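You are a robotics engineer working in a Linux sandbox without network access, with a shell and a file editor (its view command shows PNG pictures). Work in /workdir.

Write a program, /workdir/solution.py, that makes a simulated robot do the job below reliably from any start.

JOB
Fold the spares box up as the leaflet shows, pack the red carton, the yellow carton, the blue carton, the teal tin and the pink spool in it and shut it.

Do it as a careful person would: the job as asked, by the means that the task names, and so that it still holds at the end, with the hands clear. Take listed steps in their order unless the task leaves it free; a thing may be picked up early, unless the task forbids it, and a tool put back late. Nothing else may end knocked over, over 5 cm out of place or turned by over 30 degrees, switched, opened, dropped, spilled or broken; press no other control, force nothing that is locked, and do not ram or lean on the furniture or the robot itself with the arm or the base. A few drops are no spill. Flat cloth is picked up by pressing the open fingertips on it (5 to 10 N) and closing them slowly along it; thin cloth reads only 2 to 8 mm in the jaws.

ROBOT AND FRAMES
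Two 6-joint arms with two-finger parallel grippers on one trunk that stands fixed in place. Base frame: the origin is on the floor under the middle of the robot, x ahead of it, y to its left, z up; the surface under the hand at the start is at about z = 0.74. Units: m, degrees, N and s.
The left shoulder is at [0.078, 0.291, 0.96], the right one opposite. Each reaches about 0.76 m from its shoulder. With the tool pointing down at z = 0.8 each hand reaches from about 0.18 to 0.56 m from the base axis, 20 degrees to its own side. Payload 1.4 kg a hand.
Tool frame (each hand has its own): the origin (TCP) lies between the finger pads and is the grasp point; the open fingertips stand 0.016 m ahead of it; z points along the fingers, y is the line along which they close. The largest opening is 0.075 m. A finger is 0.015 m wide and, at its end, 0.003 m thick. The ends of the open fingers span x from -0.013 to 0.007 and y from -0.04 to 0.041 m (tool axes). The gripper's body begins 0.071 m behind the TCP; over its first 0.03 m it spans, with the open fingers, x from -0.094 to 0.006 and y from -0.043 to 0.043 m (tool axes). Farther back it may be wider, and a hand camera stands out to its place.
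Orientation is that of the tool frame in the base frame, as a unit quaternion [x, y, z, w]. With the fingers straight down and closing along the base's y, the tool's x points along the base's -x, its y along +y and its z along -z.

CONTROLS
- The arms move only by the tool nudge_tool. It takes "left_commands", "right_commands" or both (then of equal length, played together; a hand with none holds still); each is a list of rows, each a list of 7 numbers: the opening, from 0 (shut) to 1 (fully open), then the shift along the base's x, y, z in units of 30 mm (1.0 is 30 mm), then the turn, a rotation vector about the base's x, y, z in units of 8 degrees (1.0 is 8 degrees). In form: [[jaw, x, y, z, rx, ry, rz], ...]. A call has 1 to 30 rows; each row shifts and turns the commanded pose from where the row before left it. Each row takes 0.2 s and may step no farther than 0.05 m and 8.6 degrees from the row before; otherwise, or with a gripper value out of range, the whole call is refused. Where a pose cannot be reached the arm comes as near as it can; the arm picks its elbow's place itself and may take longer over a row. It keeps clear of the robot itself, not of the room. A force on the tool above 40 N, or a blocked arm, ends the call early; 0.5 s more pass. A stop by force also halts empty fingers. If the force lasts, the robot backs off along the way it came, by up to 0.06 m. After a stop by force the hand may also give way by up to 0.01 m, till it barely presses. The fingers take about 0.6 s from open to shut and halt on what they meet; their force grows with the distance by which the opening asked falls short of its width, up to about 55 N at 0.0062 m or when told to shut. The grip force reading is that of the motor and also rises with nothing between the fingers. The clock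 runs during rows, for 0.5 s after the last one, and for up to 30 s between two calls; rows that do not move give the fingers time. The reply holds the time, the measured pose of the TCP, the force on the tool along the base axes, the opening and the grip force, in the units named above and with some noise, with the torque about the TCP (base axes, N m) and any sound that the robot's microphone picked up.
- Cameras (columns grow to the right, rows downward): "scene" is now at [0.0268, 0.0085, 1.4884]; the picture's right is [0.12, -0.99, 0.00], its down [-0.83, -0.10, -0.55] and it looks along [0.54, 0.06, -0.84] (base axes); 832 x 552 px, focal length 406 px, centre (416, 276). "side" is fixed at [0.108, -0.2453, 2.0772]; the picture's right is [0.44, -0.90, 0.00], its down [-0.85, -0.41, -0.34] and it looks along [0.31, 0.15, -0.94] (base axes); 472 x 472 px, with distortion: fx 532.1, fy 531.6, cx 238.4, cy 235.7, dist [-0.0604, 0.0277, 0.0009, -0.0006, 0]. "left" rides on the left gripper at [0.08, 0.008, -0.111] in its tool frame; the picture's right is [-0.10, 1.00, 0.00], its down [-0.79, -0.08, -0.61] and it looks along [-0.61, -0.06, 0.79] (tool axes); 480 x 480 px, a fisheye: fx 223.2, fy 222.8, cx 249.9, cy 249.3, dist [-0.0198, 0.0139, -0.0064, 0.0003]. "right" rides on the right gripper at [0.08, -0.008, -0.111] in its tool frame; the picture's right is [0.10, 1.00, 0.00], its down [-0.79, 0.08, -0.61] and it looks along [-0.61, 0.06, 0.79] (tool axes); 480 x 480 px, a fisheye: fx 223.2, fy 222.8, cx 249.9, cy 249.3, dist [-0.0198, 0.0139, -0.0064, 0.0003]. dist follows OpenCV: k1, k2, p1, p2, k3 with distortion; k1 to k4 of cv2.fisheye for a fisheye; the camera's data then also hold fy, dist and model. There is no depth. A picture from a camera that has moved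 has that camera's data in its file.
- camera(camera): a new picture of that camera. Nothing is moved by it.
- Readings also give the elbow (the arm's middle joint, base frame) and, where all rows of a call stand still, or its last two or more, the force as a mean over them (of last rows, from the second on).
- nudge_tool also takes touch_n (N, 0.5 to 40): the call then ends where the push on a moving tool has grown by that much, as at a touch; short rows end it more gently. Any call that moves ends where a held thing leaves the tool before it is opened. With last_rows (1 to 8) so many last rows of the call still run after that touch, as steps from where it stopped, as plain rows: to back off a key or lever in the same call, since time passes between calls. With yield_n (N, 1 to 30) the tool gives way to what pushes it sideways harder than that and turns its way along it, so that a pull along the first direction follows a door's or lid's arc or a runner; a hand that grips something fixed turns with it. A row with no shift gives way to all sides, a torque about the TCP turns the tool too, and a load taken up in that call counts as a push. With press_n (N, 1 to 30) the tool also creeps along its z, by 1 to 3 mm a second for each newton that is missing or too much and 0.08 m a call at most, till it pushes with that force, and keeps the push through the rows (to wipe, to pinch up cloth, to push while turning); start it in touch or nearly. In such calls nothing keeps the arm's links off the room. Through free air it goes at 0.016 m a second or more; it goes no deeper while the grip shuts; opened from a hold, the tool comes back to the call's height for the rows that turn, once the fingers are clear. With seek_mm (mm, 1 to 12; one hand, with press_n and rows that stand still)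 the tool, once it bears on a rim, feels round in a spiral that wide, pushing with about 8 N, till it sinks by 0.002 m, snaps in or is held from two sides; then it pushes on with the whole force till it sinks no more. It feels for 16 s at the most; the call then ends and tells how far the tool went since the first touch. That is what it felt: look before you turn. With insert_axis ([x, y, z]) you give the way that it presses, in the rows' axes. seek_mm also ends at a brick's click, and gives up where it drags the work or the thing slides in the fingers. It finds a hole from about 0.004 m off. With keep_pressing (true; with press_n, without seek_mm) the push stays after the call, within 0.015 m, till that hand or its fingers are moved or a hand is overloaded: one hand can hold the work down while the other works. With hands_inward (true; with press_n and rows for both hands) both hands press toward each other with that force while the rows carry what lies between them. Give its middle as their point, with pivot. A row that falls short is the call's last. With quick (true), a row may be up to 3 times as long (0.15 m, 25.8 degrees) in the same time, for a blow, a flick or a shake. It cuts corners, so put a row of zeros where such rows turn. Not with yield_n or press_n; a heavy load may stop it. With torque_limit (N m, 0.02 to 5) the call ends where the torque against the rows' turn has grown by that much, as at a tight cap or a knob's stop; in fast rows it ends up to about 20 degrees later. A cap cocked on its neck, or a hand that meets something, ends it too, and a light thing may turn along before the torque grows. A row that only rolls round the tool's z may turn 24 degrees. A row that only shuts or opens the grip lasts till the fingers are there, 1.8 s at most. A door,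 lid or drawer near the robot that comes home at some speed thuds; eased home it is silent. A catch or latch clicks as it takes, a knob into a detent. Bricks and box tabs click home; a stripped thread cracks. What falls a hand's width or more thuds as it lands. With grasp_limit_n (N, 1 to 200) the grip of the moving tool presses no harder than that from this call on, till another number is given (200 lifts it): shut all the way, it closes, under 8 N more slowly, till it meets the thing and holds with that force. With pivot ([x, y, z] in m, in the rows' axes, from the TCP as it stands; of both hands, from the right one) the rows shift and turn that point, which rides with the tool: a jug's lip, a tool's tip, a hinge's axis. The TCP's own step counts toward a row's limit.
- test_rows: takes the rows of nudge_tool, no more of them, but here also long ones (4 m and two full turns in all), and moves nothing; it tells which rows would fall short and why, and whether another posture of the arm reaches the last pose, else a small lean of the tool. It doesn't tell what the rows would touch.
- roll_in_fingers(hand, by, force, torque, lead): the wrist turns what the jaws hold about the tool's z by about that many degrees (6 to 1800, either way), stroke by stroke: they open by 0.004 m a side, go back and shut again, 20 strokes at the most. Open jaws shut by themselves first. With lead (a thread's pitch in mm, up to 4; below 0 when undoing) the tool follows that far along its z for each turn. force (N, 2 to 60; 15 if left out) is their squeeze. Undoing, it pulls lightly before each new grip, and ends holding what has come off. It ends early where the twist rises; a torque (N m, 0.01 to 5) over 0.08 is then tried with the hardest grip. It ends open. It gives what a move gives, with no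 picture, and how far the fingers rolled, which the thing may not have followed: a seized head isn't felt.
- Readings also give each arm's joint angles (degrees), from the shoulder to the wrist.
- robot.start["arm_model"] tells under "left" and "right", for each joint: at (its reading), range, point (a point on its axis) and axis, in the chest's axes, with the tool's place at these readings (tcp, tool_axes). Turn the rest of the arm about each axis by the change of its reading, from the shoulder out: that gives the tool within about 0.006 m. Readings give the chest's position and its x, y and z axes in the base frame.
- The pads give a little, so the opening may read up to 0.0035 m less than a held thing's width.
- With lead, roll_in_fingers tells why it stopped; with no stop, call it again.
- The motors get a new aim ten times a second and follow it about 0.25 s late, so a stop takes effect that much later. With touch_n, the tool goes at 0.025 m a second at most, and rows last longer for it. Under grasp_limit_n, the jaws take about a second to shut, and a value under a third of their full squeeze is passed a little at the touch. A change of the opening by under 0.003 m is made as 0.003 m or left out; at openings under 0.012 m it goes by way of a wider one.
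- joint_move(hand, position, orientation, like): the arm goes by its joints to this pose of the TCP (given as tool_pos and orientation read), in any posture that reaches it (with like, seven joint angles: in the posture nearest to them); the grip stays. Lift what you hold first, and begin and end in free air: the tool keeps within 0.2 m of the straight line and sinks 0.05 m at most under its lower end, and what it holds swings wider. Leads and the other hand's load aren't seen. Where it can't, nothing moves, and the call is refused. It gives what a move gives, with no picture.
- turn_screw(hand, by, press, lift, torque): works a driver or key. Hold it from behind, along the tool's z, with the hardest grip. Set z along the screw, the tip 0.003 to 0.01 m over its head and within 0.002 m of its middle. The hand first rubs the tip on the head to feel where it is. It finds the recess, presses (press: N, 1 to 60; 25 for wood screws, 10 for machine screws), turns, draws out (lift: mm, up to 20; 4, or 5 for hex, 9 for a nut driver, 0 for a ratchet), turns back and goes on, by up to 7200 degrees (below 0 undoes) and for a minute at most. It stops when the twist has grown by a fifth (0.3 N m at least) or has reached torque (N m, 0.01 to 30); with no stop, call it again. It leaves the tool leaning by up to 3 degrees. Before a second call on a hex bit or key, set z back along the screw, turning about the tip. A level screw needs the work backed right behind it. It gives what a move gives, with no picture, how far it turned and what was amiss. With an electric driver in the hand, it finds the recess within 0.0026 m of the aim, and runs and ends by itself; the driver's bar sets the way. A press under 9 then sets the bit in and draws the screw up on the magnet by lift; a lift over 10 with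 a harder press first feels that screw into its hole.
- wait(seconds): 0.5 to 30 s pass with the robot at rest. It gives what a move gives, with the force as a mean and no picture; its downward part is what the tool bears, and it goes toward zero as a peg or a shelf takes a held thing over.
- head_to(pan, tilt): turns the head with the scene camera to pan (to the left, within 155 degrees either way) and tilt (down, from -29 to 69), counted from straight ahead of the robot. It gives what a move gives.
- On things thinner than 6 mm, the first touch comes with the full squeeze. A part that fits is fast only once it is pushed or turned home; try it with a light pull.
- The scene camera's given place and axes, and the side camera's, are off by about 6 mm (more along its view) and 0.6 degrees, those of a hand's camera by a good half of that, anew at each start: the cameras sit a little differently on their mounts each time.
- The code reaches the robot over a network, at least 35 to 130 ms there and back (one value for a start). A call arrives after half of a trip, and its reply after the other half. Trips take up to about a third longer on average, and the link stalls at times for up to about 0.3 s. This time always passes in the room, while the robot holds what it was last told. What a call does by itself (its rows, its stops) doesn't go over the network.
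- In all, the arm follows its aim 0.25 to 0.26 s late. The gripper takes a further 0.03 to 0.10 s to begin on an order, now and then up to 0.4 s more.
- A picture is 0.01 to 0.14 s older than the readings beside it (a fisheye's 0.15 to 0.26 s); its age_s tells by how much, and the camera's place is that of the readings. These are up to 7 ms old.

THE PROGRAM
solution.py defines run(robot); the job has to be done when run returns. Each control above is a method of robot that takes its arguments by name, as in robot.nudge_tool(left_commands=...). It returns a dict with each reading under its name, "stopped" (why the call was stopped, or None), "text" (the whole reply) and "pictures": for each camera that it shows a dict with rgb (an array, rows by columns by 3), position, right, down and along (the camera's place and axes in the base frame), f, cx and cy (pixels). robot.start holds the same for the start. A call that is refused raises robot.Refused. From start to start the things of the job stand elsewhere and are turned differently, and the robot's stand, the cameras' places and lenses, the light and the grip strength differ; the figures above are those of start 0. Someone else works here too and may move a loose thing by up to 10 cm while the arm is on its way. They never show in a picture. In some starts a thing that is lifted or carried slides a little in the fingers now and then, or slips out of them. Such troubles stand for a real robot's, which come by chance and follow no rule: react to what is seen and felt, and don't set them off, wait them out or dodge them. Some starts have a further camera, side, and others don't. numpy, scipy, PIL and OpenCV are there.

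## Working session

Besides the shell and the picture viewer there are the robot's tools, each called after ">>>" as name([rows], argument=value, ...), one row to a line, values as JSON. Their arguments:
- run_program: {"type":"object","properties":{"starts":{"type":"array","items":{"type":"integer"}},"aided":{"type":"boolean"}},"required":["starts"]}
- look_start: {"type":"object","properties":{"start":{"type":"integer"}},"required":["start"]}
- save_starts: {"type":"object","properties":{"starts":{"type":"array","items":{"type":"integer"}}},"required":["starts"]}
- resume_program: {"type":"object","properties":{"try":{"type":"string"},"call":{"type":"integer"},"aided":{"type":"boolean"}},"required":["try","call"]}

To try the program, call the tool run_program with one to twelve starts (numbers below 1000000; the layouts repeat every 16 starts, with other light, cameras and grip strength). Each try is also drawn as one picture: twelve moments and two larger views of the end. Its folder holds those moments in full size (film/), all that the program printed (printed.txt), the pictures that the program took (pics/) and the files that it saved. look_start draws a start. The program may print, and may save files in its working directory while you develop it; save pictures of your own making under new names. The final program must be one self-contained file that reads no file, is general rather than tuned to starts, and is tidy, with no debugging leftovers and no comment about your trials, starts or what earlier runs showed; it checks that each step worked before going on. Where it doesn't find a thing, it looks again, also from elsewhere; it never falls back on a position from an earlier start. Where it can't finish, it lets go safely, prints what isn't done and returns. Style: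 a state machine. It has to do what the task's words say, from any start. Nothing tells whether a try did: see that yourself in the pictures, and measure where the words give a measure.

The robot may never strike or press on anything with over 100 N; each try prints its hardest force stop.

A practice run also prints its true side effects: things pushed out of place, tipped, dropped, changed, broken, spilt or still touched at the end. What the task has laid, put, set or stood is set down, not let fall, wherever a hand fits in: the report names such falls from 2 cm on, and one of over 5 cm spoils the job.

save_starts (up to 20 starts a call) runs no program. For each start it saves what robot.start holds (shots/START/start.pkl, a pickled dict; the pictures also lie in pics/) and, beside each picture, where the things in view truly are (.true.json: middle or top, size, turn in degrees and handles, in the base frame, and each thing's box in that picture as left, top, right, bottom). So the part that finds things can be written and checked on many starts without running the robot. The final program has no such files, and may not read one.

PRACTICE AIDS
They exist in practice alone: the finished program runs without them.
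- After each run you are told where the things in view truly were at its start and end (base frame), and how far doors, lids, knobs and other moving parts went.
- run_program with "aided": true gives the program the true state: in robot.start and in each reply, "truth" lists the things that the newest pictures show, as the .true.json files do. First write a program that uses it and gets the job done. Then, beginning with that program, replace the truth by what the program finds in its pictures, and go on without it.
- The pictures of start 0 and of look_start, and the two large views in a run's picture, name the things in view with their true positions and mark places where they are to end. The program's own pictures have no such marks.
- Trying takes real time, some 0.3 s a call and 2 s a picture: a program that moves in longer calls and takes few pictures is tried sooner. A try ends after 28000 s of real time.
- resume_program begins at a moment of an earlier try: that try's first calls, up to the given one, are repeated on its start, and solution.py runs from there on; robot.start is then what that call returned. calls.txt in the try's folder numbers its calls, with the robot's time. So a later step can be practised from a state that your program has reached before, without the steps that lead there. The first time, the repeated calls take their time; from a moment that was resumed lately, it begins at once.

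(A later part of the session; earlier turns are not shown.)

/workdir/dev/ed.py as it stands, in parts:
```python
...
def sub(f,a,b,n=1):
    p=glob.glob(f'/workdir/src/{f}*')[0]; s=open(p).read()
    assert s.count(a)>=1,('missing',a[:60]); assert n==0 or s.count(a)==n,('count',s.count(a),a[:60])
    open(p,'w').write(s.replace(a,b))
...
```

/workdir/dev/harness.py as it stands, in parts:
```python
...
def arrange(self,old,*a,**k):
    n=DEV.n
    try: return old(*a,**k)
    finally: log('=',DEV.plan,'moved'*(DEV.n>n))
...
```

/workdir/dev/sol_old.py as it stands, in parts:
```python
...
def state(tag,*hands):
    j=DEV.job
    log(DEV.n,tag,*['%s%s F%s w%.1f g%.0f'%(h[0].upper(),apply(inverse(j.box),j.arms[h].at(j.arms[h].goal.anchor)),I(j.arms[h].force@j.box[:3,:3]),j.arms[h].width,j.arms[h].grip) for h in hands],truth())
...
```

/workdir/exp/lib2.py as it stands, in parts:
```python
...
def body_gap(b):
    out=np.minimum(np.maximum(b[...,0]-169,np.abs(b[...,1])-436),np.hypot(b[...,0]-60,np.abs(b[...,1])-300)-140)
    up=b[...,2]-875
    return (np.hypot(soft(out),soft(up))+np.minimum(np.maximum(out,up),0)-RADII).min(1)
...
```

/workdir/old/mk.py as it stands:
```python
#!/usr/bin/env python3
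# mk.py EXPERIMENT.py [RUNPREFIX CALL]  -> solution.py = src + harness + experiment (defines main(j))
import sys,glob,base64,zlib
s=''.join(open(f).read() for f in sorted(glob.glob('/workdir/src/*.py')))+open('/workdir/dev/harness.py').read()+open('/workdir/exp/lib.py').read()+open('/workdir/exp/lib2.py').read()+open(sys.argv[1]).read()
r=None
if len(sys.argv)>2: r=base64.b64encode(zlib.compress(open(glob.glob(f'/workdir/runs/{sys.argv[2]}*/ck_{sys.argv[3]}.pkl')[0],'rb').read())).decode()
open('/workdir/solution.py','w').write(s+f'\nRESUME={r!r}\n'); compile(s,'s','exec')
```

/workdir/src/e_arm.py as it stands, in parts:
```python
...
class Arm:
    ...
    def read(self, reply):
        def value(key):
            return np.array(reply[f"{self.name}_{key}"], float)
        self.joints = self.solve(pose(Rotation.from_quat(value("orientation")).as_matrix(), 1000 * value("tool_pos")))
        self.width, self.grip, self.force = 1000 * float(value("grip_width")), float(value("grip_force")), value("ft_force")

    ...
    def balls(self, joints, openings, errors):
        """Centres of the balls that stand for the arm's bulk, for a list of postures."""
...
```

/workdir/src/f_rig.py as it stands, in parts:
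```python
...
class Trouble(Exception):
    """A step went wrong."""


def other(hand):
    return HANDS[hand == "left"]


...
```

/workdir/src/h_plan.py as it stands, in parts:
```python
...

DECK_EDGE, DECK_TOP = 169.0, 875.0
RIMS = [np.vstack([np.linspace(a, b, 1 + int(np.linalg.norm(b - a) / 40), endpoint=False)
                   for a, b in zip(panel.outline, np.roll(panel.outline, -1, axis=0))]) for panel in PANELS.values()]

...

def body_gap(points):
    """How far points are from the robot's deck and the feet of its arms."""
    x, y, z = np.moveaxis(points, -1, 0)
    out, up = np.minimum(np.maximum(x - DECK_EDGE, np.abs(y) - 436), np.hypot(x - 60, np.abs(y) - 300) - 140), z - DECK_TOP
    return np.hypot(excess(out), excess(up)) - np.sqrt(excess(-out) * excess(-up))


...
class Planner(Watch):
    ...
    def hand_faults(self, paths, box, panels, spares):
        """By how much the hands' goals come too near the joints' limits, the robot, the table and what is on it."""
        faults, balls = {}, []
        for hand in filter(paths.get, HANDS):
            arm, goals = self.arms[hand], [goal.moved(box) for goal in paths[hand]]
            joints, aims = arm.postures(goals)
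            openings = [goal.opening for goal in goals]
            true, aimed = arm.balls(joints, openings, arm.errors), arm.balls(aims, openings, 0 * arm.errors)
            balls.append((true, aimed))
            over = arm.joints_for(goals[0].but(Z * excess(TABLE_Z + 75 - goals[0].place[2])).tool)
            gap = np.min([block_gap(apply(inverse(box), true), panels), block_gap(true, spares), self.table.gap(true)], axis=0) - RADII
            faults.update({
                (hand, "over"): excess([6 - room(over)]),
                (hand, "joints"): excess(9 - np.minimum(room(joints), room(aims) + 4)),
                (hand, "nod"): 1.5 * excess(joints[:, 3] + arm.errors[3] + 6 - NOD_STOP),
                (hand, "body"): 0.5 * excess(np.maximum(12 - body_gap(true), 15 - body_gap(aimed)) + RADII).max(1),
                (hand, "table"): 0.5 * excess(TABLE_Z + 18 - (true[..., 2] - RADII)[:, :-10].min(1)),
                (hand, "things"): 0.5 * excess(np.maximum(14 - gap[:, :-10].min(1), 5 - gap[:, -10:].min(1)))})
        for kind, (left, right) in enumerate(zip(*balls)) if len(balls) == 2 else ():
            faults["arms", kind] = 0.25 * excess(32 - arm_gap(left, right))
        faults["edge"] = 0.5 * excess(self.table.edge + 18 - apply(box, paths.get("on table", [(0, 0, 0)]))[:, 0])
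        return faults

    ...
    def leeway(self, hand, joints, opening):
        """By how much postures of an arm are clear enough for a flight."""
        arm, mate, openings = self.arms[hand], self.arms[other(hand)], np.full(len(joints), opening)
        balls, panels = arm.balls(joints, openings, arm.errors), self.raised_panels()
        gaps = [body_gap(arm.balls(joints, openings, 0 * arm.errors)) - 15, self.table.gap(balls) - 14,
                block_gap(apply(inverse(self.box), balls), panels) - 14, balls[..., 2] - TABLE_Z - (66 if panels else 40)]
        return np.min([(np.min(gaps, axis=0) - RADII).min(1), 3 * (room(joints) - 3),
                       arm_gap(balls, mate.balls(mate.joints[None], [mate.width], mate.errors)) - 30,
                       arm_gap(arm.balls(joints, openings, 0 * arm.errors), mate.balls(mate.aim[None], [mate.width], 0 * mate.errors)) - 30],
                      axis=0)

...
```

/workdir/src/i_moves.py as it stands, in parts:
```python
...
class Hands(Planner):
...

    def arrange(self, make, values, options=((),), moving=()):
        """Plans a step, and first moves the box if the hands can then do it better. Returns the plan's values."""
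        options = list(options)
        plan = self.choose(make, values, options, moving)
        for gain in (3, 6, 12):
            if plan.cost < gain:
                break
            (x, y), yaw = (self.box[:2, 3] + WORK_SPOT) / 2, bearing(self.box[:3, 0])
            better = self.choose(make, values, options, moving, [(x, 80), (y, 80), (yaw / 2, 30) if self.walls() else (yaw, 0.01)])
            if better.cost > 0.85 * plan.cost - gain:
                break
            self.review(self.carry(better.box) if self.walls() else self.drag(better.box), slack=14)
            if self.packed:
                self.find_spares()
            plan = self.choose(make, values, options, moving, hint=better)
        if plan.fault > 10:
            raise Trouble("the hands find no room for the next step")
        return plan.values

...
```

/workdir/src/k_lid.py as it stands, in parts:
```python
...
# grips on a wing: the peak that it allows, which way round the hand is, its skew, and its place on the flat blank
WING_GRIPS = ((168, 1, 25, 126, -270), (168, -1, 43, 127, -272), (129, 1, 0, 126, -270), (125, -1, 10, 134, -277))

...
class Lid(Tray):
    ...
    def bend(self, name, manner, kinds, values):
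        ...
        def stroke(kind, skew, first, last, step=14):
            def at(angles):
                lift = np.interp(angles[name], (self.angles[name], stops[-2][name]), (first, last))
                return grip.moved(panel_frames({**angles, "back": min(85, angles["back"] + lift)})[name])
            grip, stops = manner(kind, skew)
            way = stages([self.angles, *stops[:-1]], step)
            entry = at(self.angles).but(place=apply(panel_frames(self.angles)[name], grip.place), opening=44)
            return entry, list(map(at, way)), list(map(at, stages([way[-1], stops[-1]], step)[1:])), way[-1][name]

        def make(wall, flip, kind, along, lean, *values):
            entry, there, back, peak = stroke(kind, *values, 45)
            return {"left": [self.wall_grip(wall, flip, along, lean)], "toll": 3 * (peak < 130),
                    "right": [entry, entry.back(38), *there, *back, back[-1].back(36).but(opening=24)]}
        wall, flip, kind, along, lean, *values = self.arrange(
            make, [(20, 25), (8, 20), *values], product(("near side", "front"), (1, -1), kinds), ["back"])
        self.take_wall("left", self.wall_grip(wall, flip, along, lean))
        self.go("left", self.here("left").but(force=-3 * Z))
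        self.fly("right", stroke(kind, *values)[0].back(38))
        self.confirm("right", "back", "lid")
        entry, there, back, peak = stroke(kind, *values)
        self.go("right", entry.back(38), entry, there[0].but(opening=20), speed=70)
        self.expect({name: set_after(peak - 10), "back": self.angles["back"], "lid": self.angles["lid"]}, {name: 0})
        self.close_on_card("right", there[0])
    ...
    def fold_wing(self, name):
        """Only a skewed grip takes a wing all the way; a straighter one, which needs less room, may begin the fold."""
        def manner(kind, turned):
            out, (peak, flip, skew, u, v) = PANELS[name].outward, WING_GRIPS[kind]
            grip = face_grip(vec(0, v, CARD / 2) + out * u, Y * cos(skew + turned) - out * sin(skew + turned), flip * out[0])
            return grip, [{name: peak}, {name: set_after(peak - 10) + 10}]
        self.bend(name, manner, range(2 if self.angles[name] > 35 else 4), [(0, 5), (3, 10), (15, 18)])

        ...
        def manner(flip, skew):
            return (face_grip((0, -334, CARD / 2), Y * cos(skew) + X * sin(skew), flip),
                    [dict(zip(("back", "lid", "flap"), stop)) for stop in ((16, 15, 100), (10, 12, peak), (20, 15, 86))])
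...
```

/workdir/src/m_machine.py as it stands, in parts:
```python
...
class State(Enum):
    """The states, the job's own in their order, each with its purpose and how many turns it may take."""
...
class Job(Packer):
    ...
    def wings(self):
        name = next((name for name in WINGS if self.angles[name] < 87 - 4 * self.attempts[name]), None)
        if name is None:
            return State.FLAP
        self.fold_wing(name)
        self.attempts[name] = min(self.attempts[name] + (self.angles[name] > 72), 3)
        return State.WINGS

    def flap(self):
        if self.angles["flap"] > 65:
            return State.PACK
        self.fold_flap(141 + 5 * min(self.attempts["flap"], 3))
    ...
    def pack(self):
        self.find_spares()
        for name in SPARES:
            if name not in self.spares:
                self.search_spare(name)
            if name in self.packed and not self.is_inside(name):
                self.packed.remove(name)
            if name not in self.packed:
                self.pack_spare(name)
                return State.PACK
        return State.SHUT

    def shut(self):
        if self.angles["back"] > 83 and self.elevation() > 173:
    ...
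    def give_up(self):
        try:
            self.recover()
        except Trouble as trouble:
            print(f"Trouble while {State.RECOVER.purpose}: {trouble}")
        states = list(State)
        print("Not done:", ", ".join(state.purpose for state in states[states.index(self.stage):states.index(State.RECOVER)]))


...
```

```bash
cd /workdir && cat src/e_arm.py && cat dev/fakeall.sh dev/wing1.py mk.py dev/harness.py
```

```text
# ---------------------------------------------------------------- an arm

OPEN = 75.0
TIP = vec(0, 0, 15.5)
STIFFNESS = vec(80, 80, 80, 10, 10, 10) * 1000 * np.pi / 180  # N mm per degree
WRIST, CUFF, FOREARM_KINK = vec(-44.4, 0, -166.3), 74.0, 13.77
LIMITS = np.array([(-148, -88, 24, -88, -88, -118), (148, 118, 175, 88, 88, 118)], float)
LAG = vec(0.1, 0.27, 0.15, 0.13, 0.14, 0.13)  # by how much friction keeps each joint behind its aim
NOD_STOP = 84.0
# balls that fill the hand, the fingers' ends last: centre in the tool frame, radius, and the jaw they ride on
HAND_BALLS = np.array(
    [(-40, 0, -168, 37, 0), (-44, 0, -133, 33, 0), (-65, 0, -92, 28, 0), (-20, 0, -92, 28, 0), (35, 0, -111, 12, 0), (84, 0, -115, 21, 0)]
    + [(x, s * y, z, radius, s * rides) for x, y, z, radius, rides in (
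        (-6, 38, -64, 14, 0), (-44, 38, -64, 14, 0), (-82, 38, -64, 14, 0), (-8, 13, -56, 15, 1), (-45, 13, -54, 15, 1),
        (-80, 6, -56, 12, 1), (-4, 8, -33, 10, 1), (-38, 7, -33, 10, 1), (-1, 3, -11, 6, 1), (-22, 3, -11, 6, 1), (-1, 1, 10, 4, 1))
       for s in (-1, 1)], float)
RADII = np.r_[50, 75, 42, 36, 52, 40, HAND_BALLS[:, 3]]


def room(joints):
    """By how many degrees postures stay clear of the joints' limits."""
    return np.minimum(joints - LIMITS[0], LIMITS[1] - joints).min(-1)


class Goal:
    """Puts a point of the tool (anchor) at a place, with the tool's axes, its opening and the force it exerts."""

    def __init__(self, place, axes, opening=0.0, anchor=TIP, force=(0, 0, 0)):
        self.place, self.axes, self.opening = np.array(place, float), axes, float(opening)
        self.anchor, self.force = np.array(anchor, float), np.array(force, float)

    @property
    def tool(self):
        return pose(self.axes, self.place - self.axes @ self.anchor)

    def but(self, shift=(0, 0, 0), **changes):
        return Goal(**{**vars(self), "place": self.place + shift, **changes})

    def slack(self, shift=(0, 0, 0), **changes):
        return self.but(shift, force=(0, 0, 0), **changes)

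    def back(self, distance):
        return self.slack(-distance * self.axes[:, 2])

    def moved(self, frame):
        rotation = frame[:3, :3]
        return self.but(place=apply(frame, self.place), axes=rotation @ self.axes, force=rotation @ self.force)

    def toward(self, other, share):
        def mix(a, b):
            return a + (b - a) * share
        axes = turn(rotvec(other.axes @ self.axes.T) * share) @ self.axes
        return Goal(mix(self.place, other.place), axes, mix(self.opening, other.opening),
                    mix(self.anchor, other.anchor), mix(self.force, other.force))


class Arm:
    """One arm's kinematics, and the errors that lie between its readings and its true pose."""
    # joint offsets, turn and shift of the camera on its mount, turn and shift of the whole arm
    ERROR_SPREAD = vec(2, 2, 2, 3, 3, 3, 0.4, 0.4, 0.4, 3, 3, 4, 1, 1, 1, 15, 15, 12)
    WORK_CENTRE = vec(420, -100, TABLE_Z)

    def __init__(self, name, start):
        model = start["arm_model"][name]
        foot, shoulder, _, elbow, cuff, _, _ = 1000 * (np.array(model["point"]) + start["chest position"])
        self.name = name
        self.base = vec(*foot[:2], shoulder[2])
        self.offset, self.upper, self.fore = np.linalg.norm(np.diff([self.base, shoulder, elbow, cuff], axis=0), axis=1)
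        self.errors = np.zeros(18)
        self.read(start)
        self.nominal_mount = inverse(self.chain(self.joints)[0]) @ Picture(start["pictures"][name]).pose
        self.aim_here(self.width)

    def chain(self, joints):
        """The tool's pose and each joint's point and axis, for any number of postures."""
        swing, lift, bend, nod, tilt, roll = np.moveaxis(joints, -1, 0)
        plane = spin(Z, swing)
        upper, fore, cuff = (plane @ spin(Y, angle) for angle in (lift, lift + bend - FOREARM_KINK, lift + bend + nod))
        axes = cuff @ spin(X, tilt) @ spin(Z, roll)
        links = [0 * plane[..., 0], self.offset * plane[..., 0], self.upper * upper[..., 2], self.fore * fore[..., 2],
                 CUFF * cuff[..., 2], -WRIST[2] * axes[..., 2]]
        points = self.base + np.cumsum(np.stack(links, -2), -2)
        hinges = np.stack([plane[..., 2], plane[..., 1], plane[..., 1], plane[..., 1], cuff[..., 0], axes[..., 2]], -2)
        return pose(axes, points[..., 4, :] - axes @ WRIST), points, hinges

    def solve(self, tool):
        """Joint angles for any number of tool poses; out of reach, the elbow passes its limit."""
        axes = tool[..., :3, :3]
        wrist = tool[..., :3, 3] + axes @ WRIST - self.base
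        swing = bearing(wrist)
        m = spin(Z, -swing) @ axes
        slope = atan(m[..., 0, 2], m[..., 2, 2]) % 360
        out, up = np.hypot(wrist[..., 0], wrist[..., 1]) - self.offset - CUFF * sin(slope), wrist[..., 2] - CUFF * cos(slope)
        span = np.hypot(out, up)
        lift = atan(out, up) - acos((self.upper ** 2 + span ** 2 - self.fore ** 2) / (2 * self.upper * span))
        bend = acos((span ** 2 - self.upper ** 2 - self.fore ** 2) / (2 * self.upper * self.fore)) + FOREARM_KINK
        bend = bend - np.maximum(span - self.upper - self.fore, 0)
        return np.stack([swing, lift, bend, slope - lift - bend, acos(m[..., 1, 2]) - 90, atan(m[..., 1, 0], m[..., 1, 1])], -1)

    def read(self, reply):
        def value(key):
            return np.array(reply[f"{self.name}_{key}"], float)
        self.joints = self.solve(pose(Rotation.from_quat(value("orientation")).as_matrix(), 1000 * value("tool_pos")))
        self.width, self.grip, self.force = 1000 * float(value("grip_width")), float(value("grip_force")), value("ft_force")

    def aim_here(self, opening):
        """Takes the measured pose as the commanded one."""
        self.aim, self.lead = self.joints.copy(), np.zeros(6)
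        self.goal = Goal(self.at(), self.tool[:3, :3], min(opening, OPEN))

    def skew(self, errors):
        return about(self.WORK_CENTRE, errors[12:15], errors[15:])

    def true_tool(self, joints, errors):
        return self.skew(errors) @ self.chain(joints + errors[:6])[0]

    def mount(self, errors):
        return self.nominal_mount @ pose(turn(errors[6:9]), errors[9:12])

    @property
    def tool(self):
        return self.true_tool(self.joints, self.errors)

    @property
    def camera(self):
        return self.tool @ self.mount(self.errors)

    def at(self, anchor=TIP):
        return apply(self.tool, anchor)

    def joints_for(self, tool):
        return self.solve(inverse(self.skew(self.errors)) @ tool) - self.errors[:6]

    def postures(self, goals):
        """The joints at some goals, and their aims: beyond by as much as the goals' forces make them give."""
        joints = self.joints_for(np.array([goal.tool for goal in goals]))
        tools, points, hinges = self.chain(joints)
        levers = apply(tools, [[goal.anchor] for goal in goals]) - points
        return joints, joints + (np.cross(hinges, levers) * [[goal.force] for goal in goals]).sum(-1) / STIFFNESS

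    def posture(self, goal):
        return self.postures([goal])[1][0]

    def balls(self, joints, openings, errors):
        """Centres of the balls that stand for the arm's bulk, for a list of postures."""
        tools, points, hinges = self.chain(joints + errors[:6])
        elbow, cuff, wrist = points[:, 2], points[:, 3], points[:, 4]
        forearm = 0.94 * (elbow - cuff) + 0.23 * np.cross(hinges[:, 2], elbow - cuff)
        limb = [elbow, *(cuff + forearm * share for share in (0.86, 0.53, 0.26, 0)), wrist - 65 * hinges[:, 4]]
        hand = HAND_BALLS[:, :3] + np.reshape(openings, (-1, 1, 1)) / 2 * HAND_BALLS[:, 4:] * Y
        return apply(self.skew(errors), np.concatenate([np.stack(limb, 1), apply(tools, hand)], 1))

    def calibrate(self, views, finger_marks):
        """Fits the errors to camera poses seen at some postures and to where the own fingers show."""
        picture, points, pixels, across = finger_marks

        def misfit(errors):
            mount = self.mount(errors)
            parts = [errors / self.ERROR_SPREAD,
                     ((picture.pixels(apply(inverse(mount), points)) - pixels) * across).sum(1) / 0.6]
            for joints, camera in views:
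                told, seen = self.true_tool(joints, errors), camera @ inverse(mount)
                below = vec(*seen[:2, 3], TABLE_Z)
                motion = told @ inverse(seen)
                parts += [(apply(motion, below) - below) / 0.7, rotvec(motion) / 0.3]
            return np.concatenate(parts)
        result = least_squares(misfit, self.errors, loss="soft_l1", f_scale=2.0, x_scale=self.ERROR_SPREAD)
        self.errors = result.x
        return np.sqrt(np.mean(result.fun[18:] ** 2))


def find_fingers(pictures, mount):
    """Points on the open fingers' outline, where a hand's pictures show them, and the outline's normals there."""
    picture = pictures[0]
    red = cv2.GaussianBlur(np.median([p.rgb[..., 0] for p in pictures], axis=0).astype(np.float32), (0, 0), 0.7)
    outline = [(5.7, np.interp(z, (-42.5, -12.6, 13.5), (57.5, 44.3, 40.2)), z) for z in (-36, -28, -20, -6, 0, 5, 10)]
    points = np.array([vec(x, s * y, z) for s in (-1, 1) for x, y, z in outline + [(5.2, 39, 15.5)] * 4])
    outward = np.array([n for s in (-1, 1) for n in [s * Y] * len(outline) + [Z] * 4])

    def show(places):
        return picture.pixels(apply(inverse(mount), places))
    across = unit(show(points + outward) - show(points))
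    shifts = np.mgrid[-9:9.1:0.75, -8:8.1:0.5, -9:9.1:0.75].reshape(3, -1).T
    shown = show(points + shifts[:, None])
    contrast = picture.sample(shown + 1.5 * across, red) - picture.sample(shown - 1.5 * across, red)
    pixels = shown[contrast.sum(1).argmax()]
    offsets = np.arange(-3, 3.1, 0.25)
    rise = np.maximum(np.gradient(picture.sample(pixels[:, None] + across[:, None] * offsets[:, None], red), axis=1), 1e-3) ** 3
    return picture, points, pixels + across * (rise @ offsets / rise.sum(1))[:, None], across


#!/bin/bash
cd /workdir; L=${@:-0 1 2 3 4 5 6 7 8 9 10 11 12 13 14 15}
echo $L | tr ' ' '\n' | xargs -P2 -I{} sh -c 'python3 dev/fake.py {} 2>&1 | tail -2 | cut -c1-200 | tr "\n" " "; echo' | sort -n
import sys; L=sys.argv[1:]; sys.argv=sys.argv[:1]
exec(open('/workdir/dev/fake.py').read())
def log(*a): pass
def arr(j,make,values,options=((),),moving=()):
    (x, y), yaw = (j.box[:2, 3] + WORK_SPOT) / 2, bearing(j.box[:3, 0])
    p=j.choose(make,values,list(options),moving,[(x,80),(y,80),(yaw/2,30)]); j.box=p.box; j.whole=p.values[2]<2; j.kind=p.values[2]
    OUT.append('%.0f/%.0f%s%s%s'%(p.cost,p.fault,I([*p.box[:2,3],bearing(p.box[:3,0])]),I(p.values[-3:]),','.join(p.faults))); raise Halt
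Job.arrange=arr
for n in map(int,L):
  for bw,l in ((29,12),):
    j=DEV.job=Job(Fake(n)); ffb(j); RND=np.random.default_rng(n); [fcal(j,h,0) for h in HANDS]; OUT=[]
    j.angles.update({k:90 for k in j.angles}); j.angles.update({'back':bw,'lid':l,'flap':0,'far wing':0,'near wing':0})
    for w in WINGS+('flap',):
      while j.angles[w]<80:
        try: j.fold_wing(w) if w!='flap' else j.fold_flap(141)
        except Halt: j.angles[w]=88 if j.whole else 62; OUT[-1]=w[:2]+str(j.kind)+':'+OUT[-1]
    print(n,bw,*OUT,flush=True)
#!/usr/bin/env python3
# mk.py final | mk.py [stop=HANDLER] [RUN:START:CALL ...]  -> solution.py
import sys,glob,base64,zlib,pickle
a=sys.argv[1:]
s=''.join(open(f).read() for f in sorted(glob.glob('/workdir/src/*.py')))
if a!=['final']:
    stop=a.pop(0)[5:] if a and a[0].startswith('stop=') else None
    cks=[pickle.load(open('/workdir/runs/%03d_start%d/ck_%d.pkl'%tuple(map(int,x.split(':'))),'rb')) for x in a]
    r=base64.b64encode(zlib.compress(pickle.dumps(cks))).decode() if a else None
    s+=open('/workdir/dev/harness.py').read()+f'\nSTOP={stop!r}\nRESUME={r!r}\n'
open('/workdir/solution.py','w').write(s); compile(s,'s','exec')

# ================= development harness
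import pickle, base64, zlib, traceback, sys, time
np.set_printoptions(precision=1,suppress=True,linewidth=200)
LOG=open('log.txt','w')
def log(*a): print(*a,file=LOG,flush=True)
TN={'right side':'near side','left side':'far side','right front ear':'near front ear','left front ear':'far front ear','right back ear':'near back ear','left back ear':'far back ear','front wall':'front','wall top':'top','inner wall':'inner','back wall':'back','lid':'lid','right lid wing':'near wing','left lid wing':'far wing','lid flap':'flap'}
AB={'near side':'Sn','far side':'Sf','near front ear':'FEn','far front ear':'FEf','near back ear':'BEn','far back ear':'BEf','front':'FW','top':'WT','inner':'IW','back':'BW','lid':'L','near wing':'Wn','far wing':'Wf','flap':'Fl'}
class DEV:
    n=0; T={}; cur={}; job=None; t=0; looks=[]; npic=0; said={}; calls=[]
class Halt(BaseException): pass
def I(v): return '['+' '.join(x if isinstance(x,str) else '%d'%round(float(x)) for x in v)+']'
def tangles(T=None): return {TN[k[11:]]:t['now'] for k,t in (DEV.T if T is None else T).items() if 'now' in t}
def tbox():
    b=DEV.T['spares box']; return pose(turn(Z*(b['yaw']+180)),1000*np.array(b['centre'])-Z*1.5)
def truth(all=False):
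    if 'spares box' not in DEV.T: return ''
    d={AB[n]:'%.0f'%a for n,a in tangles().items()}; b=DEV.T['spares box']
    d['box']=I([*tbox()[:2,3],wrap(b['yaw']+180)])+(' tilt%d'%b['tilt'] if b['tilt'] else '')
    s=' '.join(f'{k}={v}' for k,v in d.items() if v not in('0','-0') and (all or DEV.said.get(k)!=v)); DEV.said=d; return s
def infer(c):
    b=c.get('spares box') or DEV.T.get('spares box'); p='spares box '
    if not b or b['tilt']>1: return
    B=inverse(pose(turn(Z*(b['yaw']+180)),1000*np.array(b['centre'])))
    obs=[(apply(B,1000*np.array(c[p+n][k]))[1:],L) for n,k,L in (('lid flap','pivot',172),('lid','centre',86),('left lid wing','centre',89),('right lid wing','centre',89)) if p+n in c and ('wing' not in n or abs(c[p+n]['now'])<2)]
    if not obs or (p+'lid' in c and p+'back wall' in c): return
    def f(x): return np.r_[np.concatenate([o-vec(-91.5-49.5*cos(x[0])-L*cos(x.sum()),49.5*sin(x[0])+L*sin(x.sum())) for o,L in obs]),[10*(v-c[p+n]['now']) for v,n in zip(x,('back wall','lid')) if p+n in c]]
    for v,n in zip(least_squares(f,[50,40]).x,('back wall','lid')):
        if obs[0][0][1]>30: c.setdefault(p+n,dict(now=v,guess=True))
def patch(cls):
    def deco(f):
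        old=getattr(cls,f.__name__); setattr(cls,f.__name__,lambda self,*a,**k:f(self,lambda *b,**c:old(self,*b,**c),*a,**k))
    return deco
@patch(Rig)
def call(self,old,control,**kw):
    DEV.n+=1; r=old(control,**kw); DEV.t=r.get('time_s',DEV.t)
    if 'truth' in r: DEV.cur={t['name']:t for t in r['truth']}; infer(DEV.cur); DEV.T.update(DEV.cur)
    if control=='camera': DEV.npic+=1
    else:
        ex=[l[:170] for l in r['text'].split('\n') if l and not l.startswith(('time_s','left_','right_','chest','head','left joints','right joints','stops so'))]
        if ex: log('!',DEV.n,ex)
        DEV.calls.append((DEV.n,control,kw,{k:v for k,v in r.items() if k not in('pictures','truth')}))
    return r
@patch(Rig)
def picture(self,old,camera):
    p=old(camera); p.index=DEV.npic-1; return p
@patch(Hands)
def go(self,old,hand,*goals,**k):
    f=sys._getframe(2)
    try: old(hand,*goals,**k)
    finally:
        a=self.arms[hand]; log('   ',DEV.n,f'{f.f_code.co_name}+{f.f_lineno-f.f_code.co_firstlineno}',hand[0].upper()+I(goals[-1].place),'off'+I(self.off(hand,goals[-1])),'F'+I(a.force@self.box[:3,:3]),'w%.1f g%.0f'%(a.width,a.grip),truth())
@patch(Watch)
def fit(self,old,views,*a,**k):
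    DEV.fit=old(views,*a,**k); DEV.fits+=1
    if DEV.fits==1: DEV.views=[(p.index,c) for p,c in views]
    return DEV.fit
@patch(Watch)
def look(self,old,hand_views=(),guesses=({},),slack=5,held=False):
    before,ang,t=self.box,dict(self.angles),time.process_time(); DEV.fits=0; DEV.fit=None
    try: old(hand_views,guesses,slack,held)
    finally:
        if DEV.fit:
            ta=tangles(); d=inverse(before)@self.box; e=''
            if DEV.T: e=inverse(tbox())@self.box; e='err'+I([*(self.box-tbox())[:2,3],bearing(e[:3,0])])
            DEV.looks.append(dict(n=DEV.n,views=DEV.views,box=before,angles=ang,guesses=list(guesses),slack=slack,T=dict(DEV.T),cur=tangles(DEV.cur),after=self.box))
            log('#' if len(guesses)>1 else '   ',DEV.n,'look',len(DEV.looks)-1,DEV.fit.matched,'%.2f'%DEV.fit.share,'d'+I([*d[:2,3],bearing(d[:3,0])]),e,' '.join('%s %.0f(%.0f)'%(AB[n],self.angles[n],ta.get(n,np.nan)) for n in guesses[0]),'%.0fs'%(time.process_time()-t))
@patch(Planner)
def hand_faults(self,old,*a):
    DEV.faults=old(*a); return DEV.faults
_Plan=Plan
class Plan(_Plan):
    def __init__(self,*a):
        super().__init__(*a); self.faults={''.join(map(str,k))[:1]+str(k[1]) if isinstance(k,tuple) else k:round(float(v.max())) for k,v in DEV.faults.items() if v.max()>1.5}
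@patch(Planner)
def choose(self,old,make,*a,**k):
    t=time.process_time(); p=old(make,*a,**k); free=len(a)>3
    line=' '.join(map(str,(make.__qualname__.split('.')[-3 if '.' in make.__qualname__ else 0],*(a[2][:1] if len(a)>2 else ()),'%.1f/%.0f'%(p.cost,p.fault),I(p.values),'at',I([*p.box[:2,3],bearing(p.box[:3,0])]),p.faults or '')))
    if not free: DEV.plan=line
    log('    plan','free'*free,line,'%.0fs'%(time.process_time()-t)); return p
@patch(Hands)
def arrange(self,old,*a,**k):
    n=DEV.n
    try: return old(*a,**k)
    finally: log('=',DEV.plan,'moved'*(DEV.n>n))
@patch(Hands)
def calibrate(self,old,hand,seed):
    ok=old(hand,seed); log('#',DEV.n,'cal',hand,ok,DEV.cal,self.arms[hand].errors); return ok
@patch(Arm)
def calibrate(self,old,views,marks):
    r=old(views,marks); DEV.cal=len(views),round(r,2); return r
_find_spare=find_spare
def find_spare(name,picture,*a):
    s=_find_spare(name,picture,*a); j=DEV.job; t=DEV.T.get(name); e=''
    if s and t:
        l=inverse(j.box)@s.frame; e='err'+I([*(l[:3,3]-apply(inverse(tbox()),1000*np.array(t['centre'])))[:2],0 if SPARES[name].round else wrap(bearing(l[:3,0])-t['yaw']+bearing(tbox()[:3,0]),180)])
    log('    spare',picture.index,'hand'*picture.fisheye,name,s and (I(apply(inverse(j.box),s.frame[:3,3])[:2])+' %.2f h%d'%(s.match,s.size[2])),e); return s
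def plain(o):
    if isinstance(o,State): return ('#state',o.name)
    if isinstance(o,(Goal,Arm,Table,Sighting)): return ('#obj',type(o).__name__,plain(vars(o)))
    if type(o) is dict: return {k:plain(v) for k,v in o.items()}
    if isinstance(o,np.ndarray) and o.size>9999: return ('#big',np.int16(o[::2,::2]*8))
    return o
def unplain(o):
    if isinstance(o,tuple) and o and isinstance(o[0],str):
        if o[0]=='#state': return State[o[1]]
        if o[0]=='#big': return ndimage.map_coordinates(o[1]/8,np.indices(Table.SIZE)/2,order=1,mode='nearest')
        if o[0]=='#obj': x=object.__new__(globals()[o[1]]); vars(x).update(unplain(o[2])); return x
    if type(o) is dict: return {k:unplain(v) for k,v in o.items()}
    return o
def checkpoint(j):
    pickle.dump(dict(n=DEV.n,t=DEV.t,T=DEV.T,job=plain({k:v for k,v in vars(j).items() if k not in('rig','turns')}),rig={k:v for k,v in vars(j.rig).items() if k not in('robot','arms')}),open(f'ck_{DEV.n}.pkl','wb'))
def restore(s,robot):
    j=object.__new__(Job); vars(j).update(unplain(s['job'])); j.rig=object.__new__(Rig); vars(j.rig).update(s['rig'],robot=robot,arms=j.arms); DEV.n=s['n']; DEV.T=s['T']; DEV.job=j; j.turns=Counter(); return j
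def wrap_state(name):
    old=getattr(Job,name)
    def new(self):
        if name!='recover' and DEV.n!=getattr(DEV,'ck',-1): checkpoint(self); DEV.ck=DEV.n
        log('@',DEV.n,name,'t=%.0f'%DEV.t)
        if name==STOP: raise Halt
        try: return old(self)
        except Trouble as e:
            log('# TROUBLE',e,'<'.join(f.name for f in traceback.extract_tb(e.__traceback__)[:1:-1] if f.name!='<lambda>')); raise
    setattr(Job,name,new)
for name in 'survey calibrate_arms sides ears front_wall inner_wall tabs lid wings flap pack shut recover'.split(): wrap_state(name)
def run(robot):
    def unlike(s): return sum(np.abs(np.subtract(t['centre'],s['T'][t['name']].get('centre',t['centre']))).sum() for t in robot.start['truth'] if t['name'] in s['T'] and 'centre' in t) if 'truth' in robot.start else abs(s.get('t',0)-robot.start.get('time_s',0))
    j=DEV.job=restore(min(pickle.loads(zlib.decompress(base64.b64decode(RESUME))),key=unlike),robot) if RESUME else Job(robot)
    try: j.run()
    except Halt: pass
    except Exception as e: log('# CRASH',' < '.join(f'{f.name}:{f.lineno}' for f in traceback.extract_tb(e.__traceback__)[:0:-1]),repr(e))
    log('# END',DEV.n,'t=%.0f'%DEV.t,'cpu %.0f'%time.process_time(),j.stage.name,truth(True))
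    pickle.dump(DEV.looks,open('looks.pkl','wb')); pickle.dump(DEV.calls,open('calls.pkl','wb'))
```

```bash
cd /workdir && cat dev/ed.py && cat > /tmp/e1.py <<'EOF'
exec(open('/workdir/dev/ed.py').read())
sub('k_','((168, 1, 25, 126, -270), (168, -1, 43, 127, -272), (129','((168, 1, 25, 126, -270), (129')
sub('k_','range(2 if self.angles[name] > 35 else 4)','range(1 if self.angles[name] > 35 else 3)')
sub('k_','''                lift = np.interp(angles[name], (self.angles[name], stops[-2][name]), (first, last))
''','''                lift = np.interp(angles[name], (self.angles[name], stops[-2][name]), (first * flat, last))
''')
sub('k_','''            grip, stops = manner(kind, skew)
''','''            (grip, stops), flat = manner(kind, skew), np.interp(self.angles[name], (15, 35), (1, 0))
''')
sub('h_','''def body_gap(points):
    """How far points are from the robot's deck and the feet of its arms."""
    x, y, z = np.moveaxis(points, -1, 0)
    out, up = np.minimum(np.maximum(x - DECK_EDGE, np.abs(y) - 436), np.hypot(x - 60, np.abs(y) - 300) - 140), z - DECK_TOP
''','''def body_gap(points, foot=90):
    """How far points are from the robot's deck and from a radius about the feet of its arms."""
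    x, y, z = np.moveaxis(points, -1, 0)
    out, up = np.minimum(np.maximum(x - DECK_EDGE, np.abs(y) - 436), np.hypot(x - 60, np.abs(y) - 300) - foot), z - DECK_TOP
''')
sub('h_','DECK_EDGE, DECK_TOP = 169.0, 875.0\n','DECK_EDGE, DECK_TOP = 169.0, 875.0\nKEEP_OUT = 140.0  # the robot lets no arm be aimed nearer to its foot\n')
sub('h_','15 - body_gap(aimed))','15 - body_gap(aimed, KEEP_OUT))')
sub('h_','body_gap(arm.balls(joints, openings, 0 * arm.errors)) - 15','body_gap(arm.balls(joints, openings, 0 * arm.errors), KEEP_OUT) - 15')
EOF
python3 /tmp/e1.py; sed -i 's/p.values\[2\]<2/p.values[2]<1/' dev/wing1.py; cat dev/fake.py
```

```text
import glob
def sub(f,a,b,n=1):
    p=glob.glob(f'/workdir/src/{f}*')[0]; s=open(p).read()
    assert s.count(a)>=1,('missing',a[:60]); assert n==0 or s.count(a)==n,('count',s.count(a),a[:60])
    open(p,'w').write(s.replace(a,b))
def between(f,a,b,new):
    """replace from the start of a up to (not including) b"""
    p=glob.glob(f'/workdir/src/{f}*')[0]; s=open(p).read(); i=s.index(a); k=s.index(b,i+1) if b else len(s)
    open(p,'w').write(s[:i]+new+s[k:])
# kinematic dry run of the planning: fake.py LAYOUT...
exec(open('/workdir/dev/off.py').read())
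class Fake:
    class Refused(Exception): pass
    def __init__(s,n):
        s.start=pickle.load(open(f'/workdir/shots/{n}/start.pkl','rb')); s.T=pickle.load(open(f'/workdir/shots/{n}/T.pkl','rb'))
        s.r={k:v for k,v in s.start.items() if k!='pictures'}; s.r.update(text='',stopped=None); s.r.pop('truth',0)
    def nudge_tool(s,**k):
        for h in HANDS:
            for row in k.get(h+'_commands',[]):
                s.r[h+'_tool_pos']=np.array(s.r[h+'_tool_pos'])+.03*np.array(row[1:4])
                s.r[h+'_orientation']=(Rotation.from_rotvec(8*np.array(row[4:]),degrees=True)*Rotation.from_quat(s.r[h+'_orientation'])).as_quat()
                s.r[h+'_grip_width']=max(.002,row[0]*.075)+.007*(11<k.get('grasp_limit_n',0)<15); s.r[h+'_grip_force']=10; s.r['time_s']+=.2
        s.r['time_s']+=.7; return dict(s.r)
def fr(t): return pose(turn(Z*(t['yaw']+180)),(*1000*np.array(t['centre'][:2]),TABLE_Z))
def ffb(j):
    T=j.rig.robot.T; j.box=fr(T['spares box']); t=j.table=object.__new__(Table); t.edge=j.box[0,3]-220; t.left=j.box[1,3]+440; t.right=j.box[1,3]-170
    t.distance=j.box[0,3]+200-(40+4.*np.indices(Table.SIZE)[0]); y=-800+4.*np.indices(Table.SIZE)[1]; e=excess(abs(y-j.box[1,3])-210)
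    t.distance=np.where(e>0,np.hypot(excess(t.distance),e),t.distance)
    j.spares={n:Sighting(fr(T[n]),s.size) for n,s in SPARES.items()}
Job.find_flat_box=ffb
def fsp(j):
    for n in j.packed: j.spares[n]=Sighting(slid(j.box,*SPARES[n].slot[:2],90),SPARES[n].size)
Job.find_spares=fsp; Job.view=Job.close_look=Job.check_hold=lambda *a:None
Job.look=lambda j,v=(),g=({},),s=0,h=0:j.angles.update(g[0])
def fcal(j,h,s): j.arms[h].errors=RND.normal(0,.6,18)*Arm.ERROR_SPREAD; return True
Job.calibrate=fcal
_pt=Job.press_tabs
def pt(j): _pt(j); j.rig.clicks=2
Job.press_tabs=pt
def checkpoint(j): pickle.dump(dict(n=0,T={},job=plain({k:v for k,v in vars(j).items() if k not in('rig','turns')}),rig={}),open(f'/tmp/off/ck_{n}_{j.stage.name}.pkl','wb')) if (n,j.stage) not in SEEN and not SEEN.add((n,j.stage)) else 0
SEEN=set()
def rec(j): raise Halt
Job.recover=rec
@patch(Planner)
def route(self,old,hand,goal):
    t=time.process_time(); r=old(hand,goal); t=time.process_time()-t
    if t>1: log('  slow route %.1f'%t,sys._getframe(3).f_code.co_name,sys._getframe(4).f_code.co_name)
    return r
for n in map(int,sys.argv[1:]):
    RND=np.random.default_rng(n); LOG=open(f'/tmp/off/fake{n}.txt','w'); DEV.n=0; t0=time.process_time()
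    def log(*a): print(*a,file=LOG,flush=True)
    j=DEV.job=Job(Fake(n))
    try: j.run()
    except Halt: pass
    print(n,I(fr(j.rig.robot.T['spares box'])[:2,3]),j.stage.name,'calls',DEV.n,'t=%.0f cpu %.0f'%(DEV.t,time.process_time()-t0),flush=True)
```

```bash
cd /workdir && mkdir -p /tmp/off && time (echo 7 14 10 3 | tr ' ' '\n' | xargs -P2 -I{} python3 dev/wing1.py {} 2>&1 | cut -c1-420)
```

```text
Still running in the background as job /tmp/bash_jobs.1000/a64fd18f86fb (pid 2763).
```

```bash
cat /tmp/bash_jobs.1000/a64fd18f86fb/stdout; top -b -n1 | head -12
```

```text
top - 21:44:19 up  1:25,  0 users,  load average: 2.15, 1.91, 1.37
Tasks: 87 total, 3 running, 84 sleep, 0 d-sleep, 0 stopped, 0 zombie
%Cpu(s):100.0 us,  0.0 sy,  0.0 ni,  0.0 id,  0.0 wa,  0.0 hi,  0.0 si,  0.0 st 
MiB Mem :   3984.7 total,   3512.7 free,    451.4 used,    241.7 buff/cache     
MiB Swap:      0.0 total,      0.0 free,      0.0 used.   3533.4 avail Mem 

  PID USER      PR  NI    VIRT    RES    SHR S  %CPU  %MEM     TIME+ COMMAND
 2771 agent     20   0  421860 106420  52708 R 100.0   2.6   9:42.98 python3.13
 2772 agent     20   0  421864 106236  52544 R  99.0   2.6   9:42.28 python3.13
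    1 root      10 -10   65484  13652  10124 S   0.0   0.3   0:13.70 process_a+
    2 root      20   0       0      0      0 S   0.0   0.0   0:00.00 kthreadd
    3 root      20   0       0      0      0 S   0.0   0.0   0:00.00 pool_work+
```

```bash
kill -- -$(cat /tmp/bash_jobs.1000/a64fd18f86fb/pid); cd /workdir && sed -i "s/88 if j.whole else 62/88 if j.whole or w=='flap' else 62/" dev/wing1.py && time (echo 7 14 10 3 | tr ' ' '\n' | timeout 400 xargs -P2 -I{} python3 dev/wing1.py {} 2>&1 | cut -c1-420)
```

```text
14 29 fa1:6/0[393 -131 -19][1 3 30] fa0:31/7[412 -112 -30][6 5 46]rjoints ne2:5/0[410 -138 -14][0 3 14] ne0:0/0[407 -128 -17][0 1 16] fl1:0/0[407 -142 -11][18 -1 0]
7 29 fa1:28/6[406 -123 -11][-8 8 46] fa0:166/14[408 -140 -30][-2 4 57]rjoints,rnod,a0 ne2:5/0[387 -165 -10][-1 7 15] ne0:147/12[400 -117 -17][2 -6 18]rjoints,rnod,rbody fl1:0/0[405 -135 -11][18 0 0]
10 29 fa1:5/0[405 -110 -24][0 3 22] fa0:1/0[441 -88 -38][1 3 26] ne2:5/0[418 -122 -12][0 5 15] ne0:0/0[434 -101 -15][-2 0 7] fl1:1/0[432 -92 10][29 0 -1]
3 29 fa0:1/0[450 -116 -45][-2 4 17] ne2:5/0[413 -132 -13][0 6 14] ne0:0/0[429 -108 -16][-2 1 8] fl1:1/0[439 -109 -6][18 0 1]
real	1m28.997s
user	2m42.444s
sys	0m0.322s
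```

```bash
cd /workdir && cat > /tmp/e2.py <<'EOF'
exec(open('/workdir/dev/ed.py').read())
sub('f_','''    """A step went wrong."""
''','''    """A step went wrong."""


class Cramped(Trouble):
    """There is no room for a step."""
''')
sub('i_','def arrange(self, make, values, options=((),), moving=()):','def arrange(self, make, values, options=((),), moving=(), tolerance=10):')
sub('i_','''            if better.cost > 0.85 * plan.cost - gain:
''','''            if better.cost > 0.85 * plan.cost - gain or better.fault > tolerance:
''')
sub('i_','''        if plan.fault > 10:
            raise Trouble("the hands''','''        if plan.fault > tolerance:
            raise Cramped("the hands''')
sub('k_','''(1, -1), kinds), ["back"])''','''(1, -1), kinds), ["back"], 10 if self.packed else 5)''')
sub('m_','''        self.fold_wing(name)
''','''        try:
            self.fold_wing(name)
        except Cramped:
            if self.packed:
                raise
            return State.PACK  # with the spares out of the way there is more room
''')
sub('m_','''        return State.SHUT

    def shut''','''        return State.SHUT if self.angles["flap"] > 65 else State.WINGS

    def shut''')
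sub('m_','''        states = list(State)
        print("Not done:", ", ".join(state.purpose for state in states[states.index(self.stage):states.index(State.RECOVER)]))''','''        states, first = list(State), State.WINGS if self.stage is State.PACK and self.angles["flap"] <= 65 else self.stage
        print("Not done:", ", ".join(state.purpose for state in states[states.index(first):states.index(State.RECOVER)]))''')
EOF
python3 /tmp/e2.py; ./mk.py; (timeout 1500 dev/fakeall.sh > /tmp/off/all.txt 2>&1 &) ; cat src/d_spares.py; ls runs | tail -12
```

```text
# ---------------------------------------------------------------- the spares and the table

class Spare:
    """A thing to be packed: its size, its hue as against the wood's, and its slot on the box's floor."""

    def __init__(self, size, hue, slot):
        self.size, self.hue, self.slot = vec(*size), vec(*hue), vec(*slot, CARD)
        self.round = size[0] == size[1]

    def corners(self, size):
        """Corners in its own frame, whose origin is the middle of its foot and whose x runs along it."""
        around = np.arange(0, 360, 15) if self.round else np.arange(45, 360, 90)
        ring = np.c_[cos(around), sin(around)] / cos(around[0]) * size[:2] / 2
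        return np.array([(*point, z) for point in ring for z in (0, size[2])])


SPARES = {
    "red carton": Spare((66, 44, 22), (0.2, 0.75), (0, 33)),
    "yellow carton": Spare((52, 40, 22), (0.62, 0.02), (-59, 33)),
    "blue carton": Spare((62, 42, 22), (-1.2, -0.6), (60, 33)),
    "teal tin": Spare((42, 42, 22), (-0.69, -0.82), (-42, -42)),
    "pink spool": Spare((54, 54, 16), (-0.38, 0.2), (36, -42)),
}
GREY = vec(-0.45, -0.22)


class Sighting:
    """Where a spare lies, its size as it lies, and how well it matched the picture (0 to 1)."""

    def __init__(self, frame, size, match=1.0):
        self.frame, self.size, self.match = frame, size, match


def wood_hue(tones):
    warm = tones[:, 1] + tones[:, 2]
    return np.median(tones[warm > np.percentile(warm, 88) - 0.25], axis=0)[1:]


def find_spare(name, picture, camera, around, radius):
    """Matches a spare's outline and label to the largest patch of its colour near a place; None if nothing matches."""
    spare, eye = SPARES[name], camera[:3, 3]
    length, width, height = spare.size
    level = TABLE_Z + height
    tones, known = top_view(picture, camera, level, np.asarray(around)[:2] - radius, [radius] * 2, 2)
    if known.mean() < 0.2:
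        return None
    hues = wood_hue(tones[known]) + [spare.hue, 0 * GREY, GREY, *(other.hue for other in SPARES.values())]

    def kinds(view):
        return np.linalg.norm(view[..., None, 1:] - hues, axis=-1).argmin(-1)
    density = ndimage.gaussian_filter(1.0 * known * (kinds(tones) == 0), 9, mode="constant")
    centre = np.asarray(around)[:2] - radius + 2 * np.array(np.unravel_index(density.argmax(), density.shape))
    kind = kinds(top_view(picture, camera, level, centre - 100, (201, 201), 1)[0])
    body, label = (np.float32(np.take(worth, kind, mode="clip")) for worth in ((1, -0.4, 0, 0), (0.3, -0.3, 0.8, 0.4)))

    def stencil(size, yaw, corners):
        rays = apply(pose(turn(Z * yaw), (*centre, TABLE_Z)), spare.corners(size)[corners]) - eye
        outline = (eye + rays * (level - eye[2]) / np.minimum(rays[:, 2:], -1))[:, :2] - centre + 75
        return cv2.fillConvexPoly(np.zeros((151, 151), np.float32), cv2.convexHull(np.int32(16 * outline[:, ::-1])), 1, shift=4)
    found = []
    for size in [spare.size] + [vec(length, height, width), vec(width, height, length)] * (not spare.round):
        for yaw in [0] if spare.round else range(0, 180, 3):
            whole, lying = stencil(size, yaw, slice(None)), size[2] == height
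            band = stencil(size * (1, 0.4, 1), yaw, slice(1, None, 2)) * np.float32(lying and not spare.round)
            score = cv2.matchTemplate(body, whole - band, cv2.TM_CCORR) + cv2.matchTemplate(label, band, cv2.TM_CCORR)
            shift = np.array(np.unravel_index(cv2.GaussianBlur(score, (0, 0), 1.5).argmax(), score.shape)) - 25
            frame = pose(turn(Z * yaw), (*(centre + shift), TABLE_Z))
            found.append((score.max() * (1 if lying else 0.85), Sighting(frame, size, score.max() / whole.sum())))
    best = max(found, key=lambda pair: pair[0])[1]
    return best if best.match > 0.2 else None


class Table:
    """The part of the table that the box may use, and how far each place is from the leaflet, which leans back."""
    ORIGIN, PITCH, SIZE, LEAN = vec(40, -800), 4.0, (236, 340), 25

    def __init__(self, picture, camera, box):
        tones, known = top_view(picture, camera, TABLE_Z, self.ORIGIN, self.SIZE, self.PITCH)
        places = self.ORIGIN + self.PITCH * np.dstack(np.indices(self.SIZE))
        ahead, aside = np.moveaxis(places - box[:2, 3], -1, 0)
        warm = cv2.GaussianBlur(tones[..., 1] + tones[..., 2], (0, 0), 1)
        strange = warm < wood_hue(tones[known & (np.abs(ahead) < 180) & (np.abs(aside) < 350)]).sum() + 0.55 * GREY.sum()
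        strange = ndimage.binary_opening(strange & known, np.ones((3, 3)))
        self.edge = np.median(np.where(strange & (ahead < 0), places[..., 0], self.ORIGIN[0]).max(0)[np.abs(aside[0]) < 150])
        off_table = (strange[np.abs(ahead[:, 0]) < 150].mean(0) > 0.7) & (aside[0] > 250)
        self.right, self.left = box[1, 3] - 170, places[0, off_table, 1].min(initial=places[0, -1, 1])
        labels, _ = ndimage.label(strange & (ahead > 120) & (np.abs(aside) < 340))
        standing = (labels > 0) & (np.bincount(labels.ravel())[labels] * self.PITCH ** 2 > 12000)
        standing[-1] = True
        self.distance = self.PITCH * (ndimage.distance_transform_edt(~standing) - ndimage.distance_transform_edt(standing))
        self.distance = ndimage.gaussian_filter(self.distance, 1.5)

    def gap(self, points):
        cells = np.moveaxis((points[..., :2] - self.ORIGIN) / self.PITCH, -1, 0)
        level = ndimage.map_coordinates(self.distance, cells, order=1, mode="nearest")
        return level * cos(self.LEAN) + (points[..., 2] - TABLE_Z) * sin(self.LEAN)


070_start13
070_start2
070_start3
071_start11
071_start13
071_start2
071_start3
072_start2
073_start3
074_start2
075_start3
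076_start2
```

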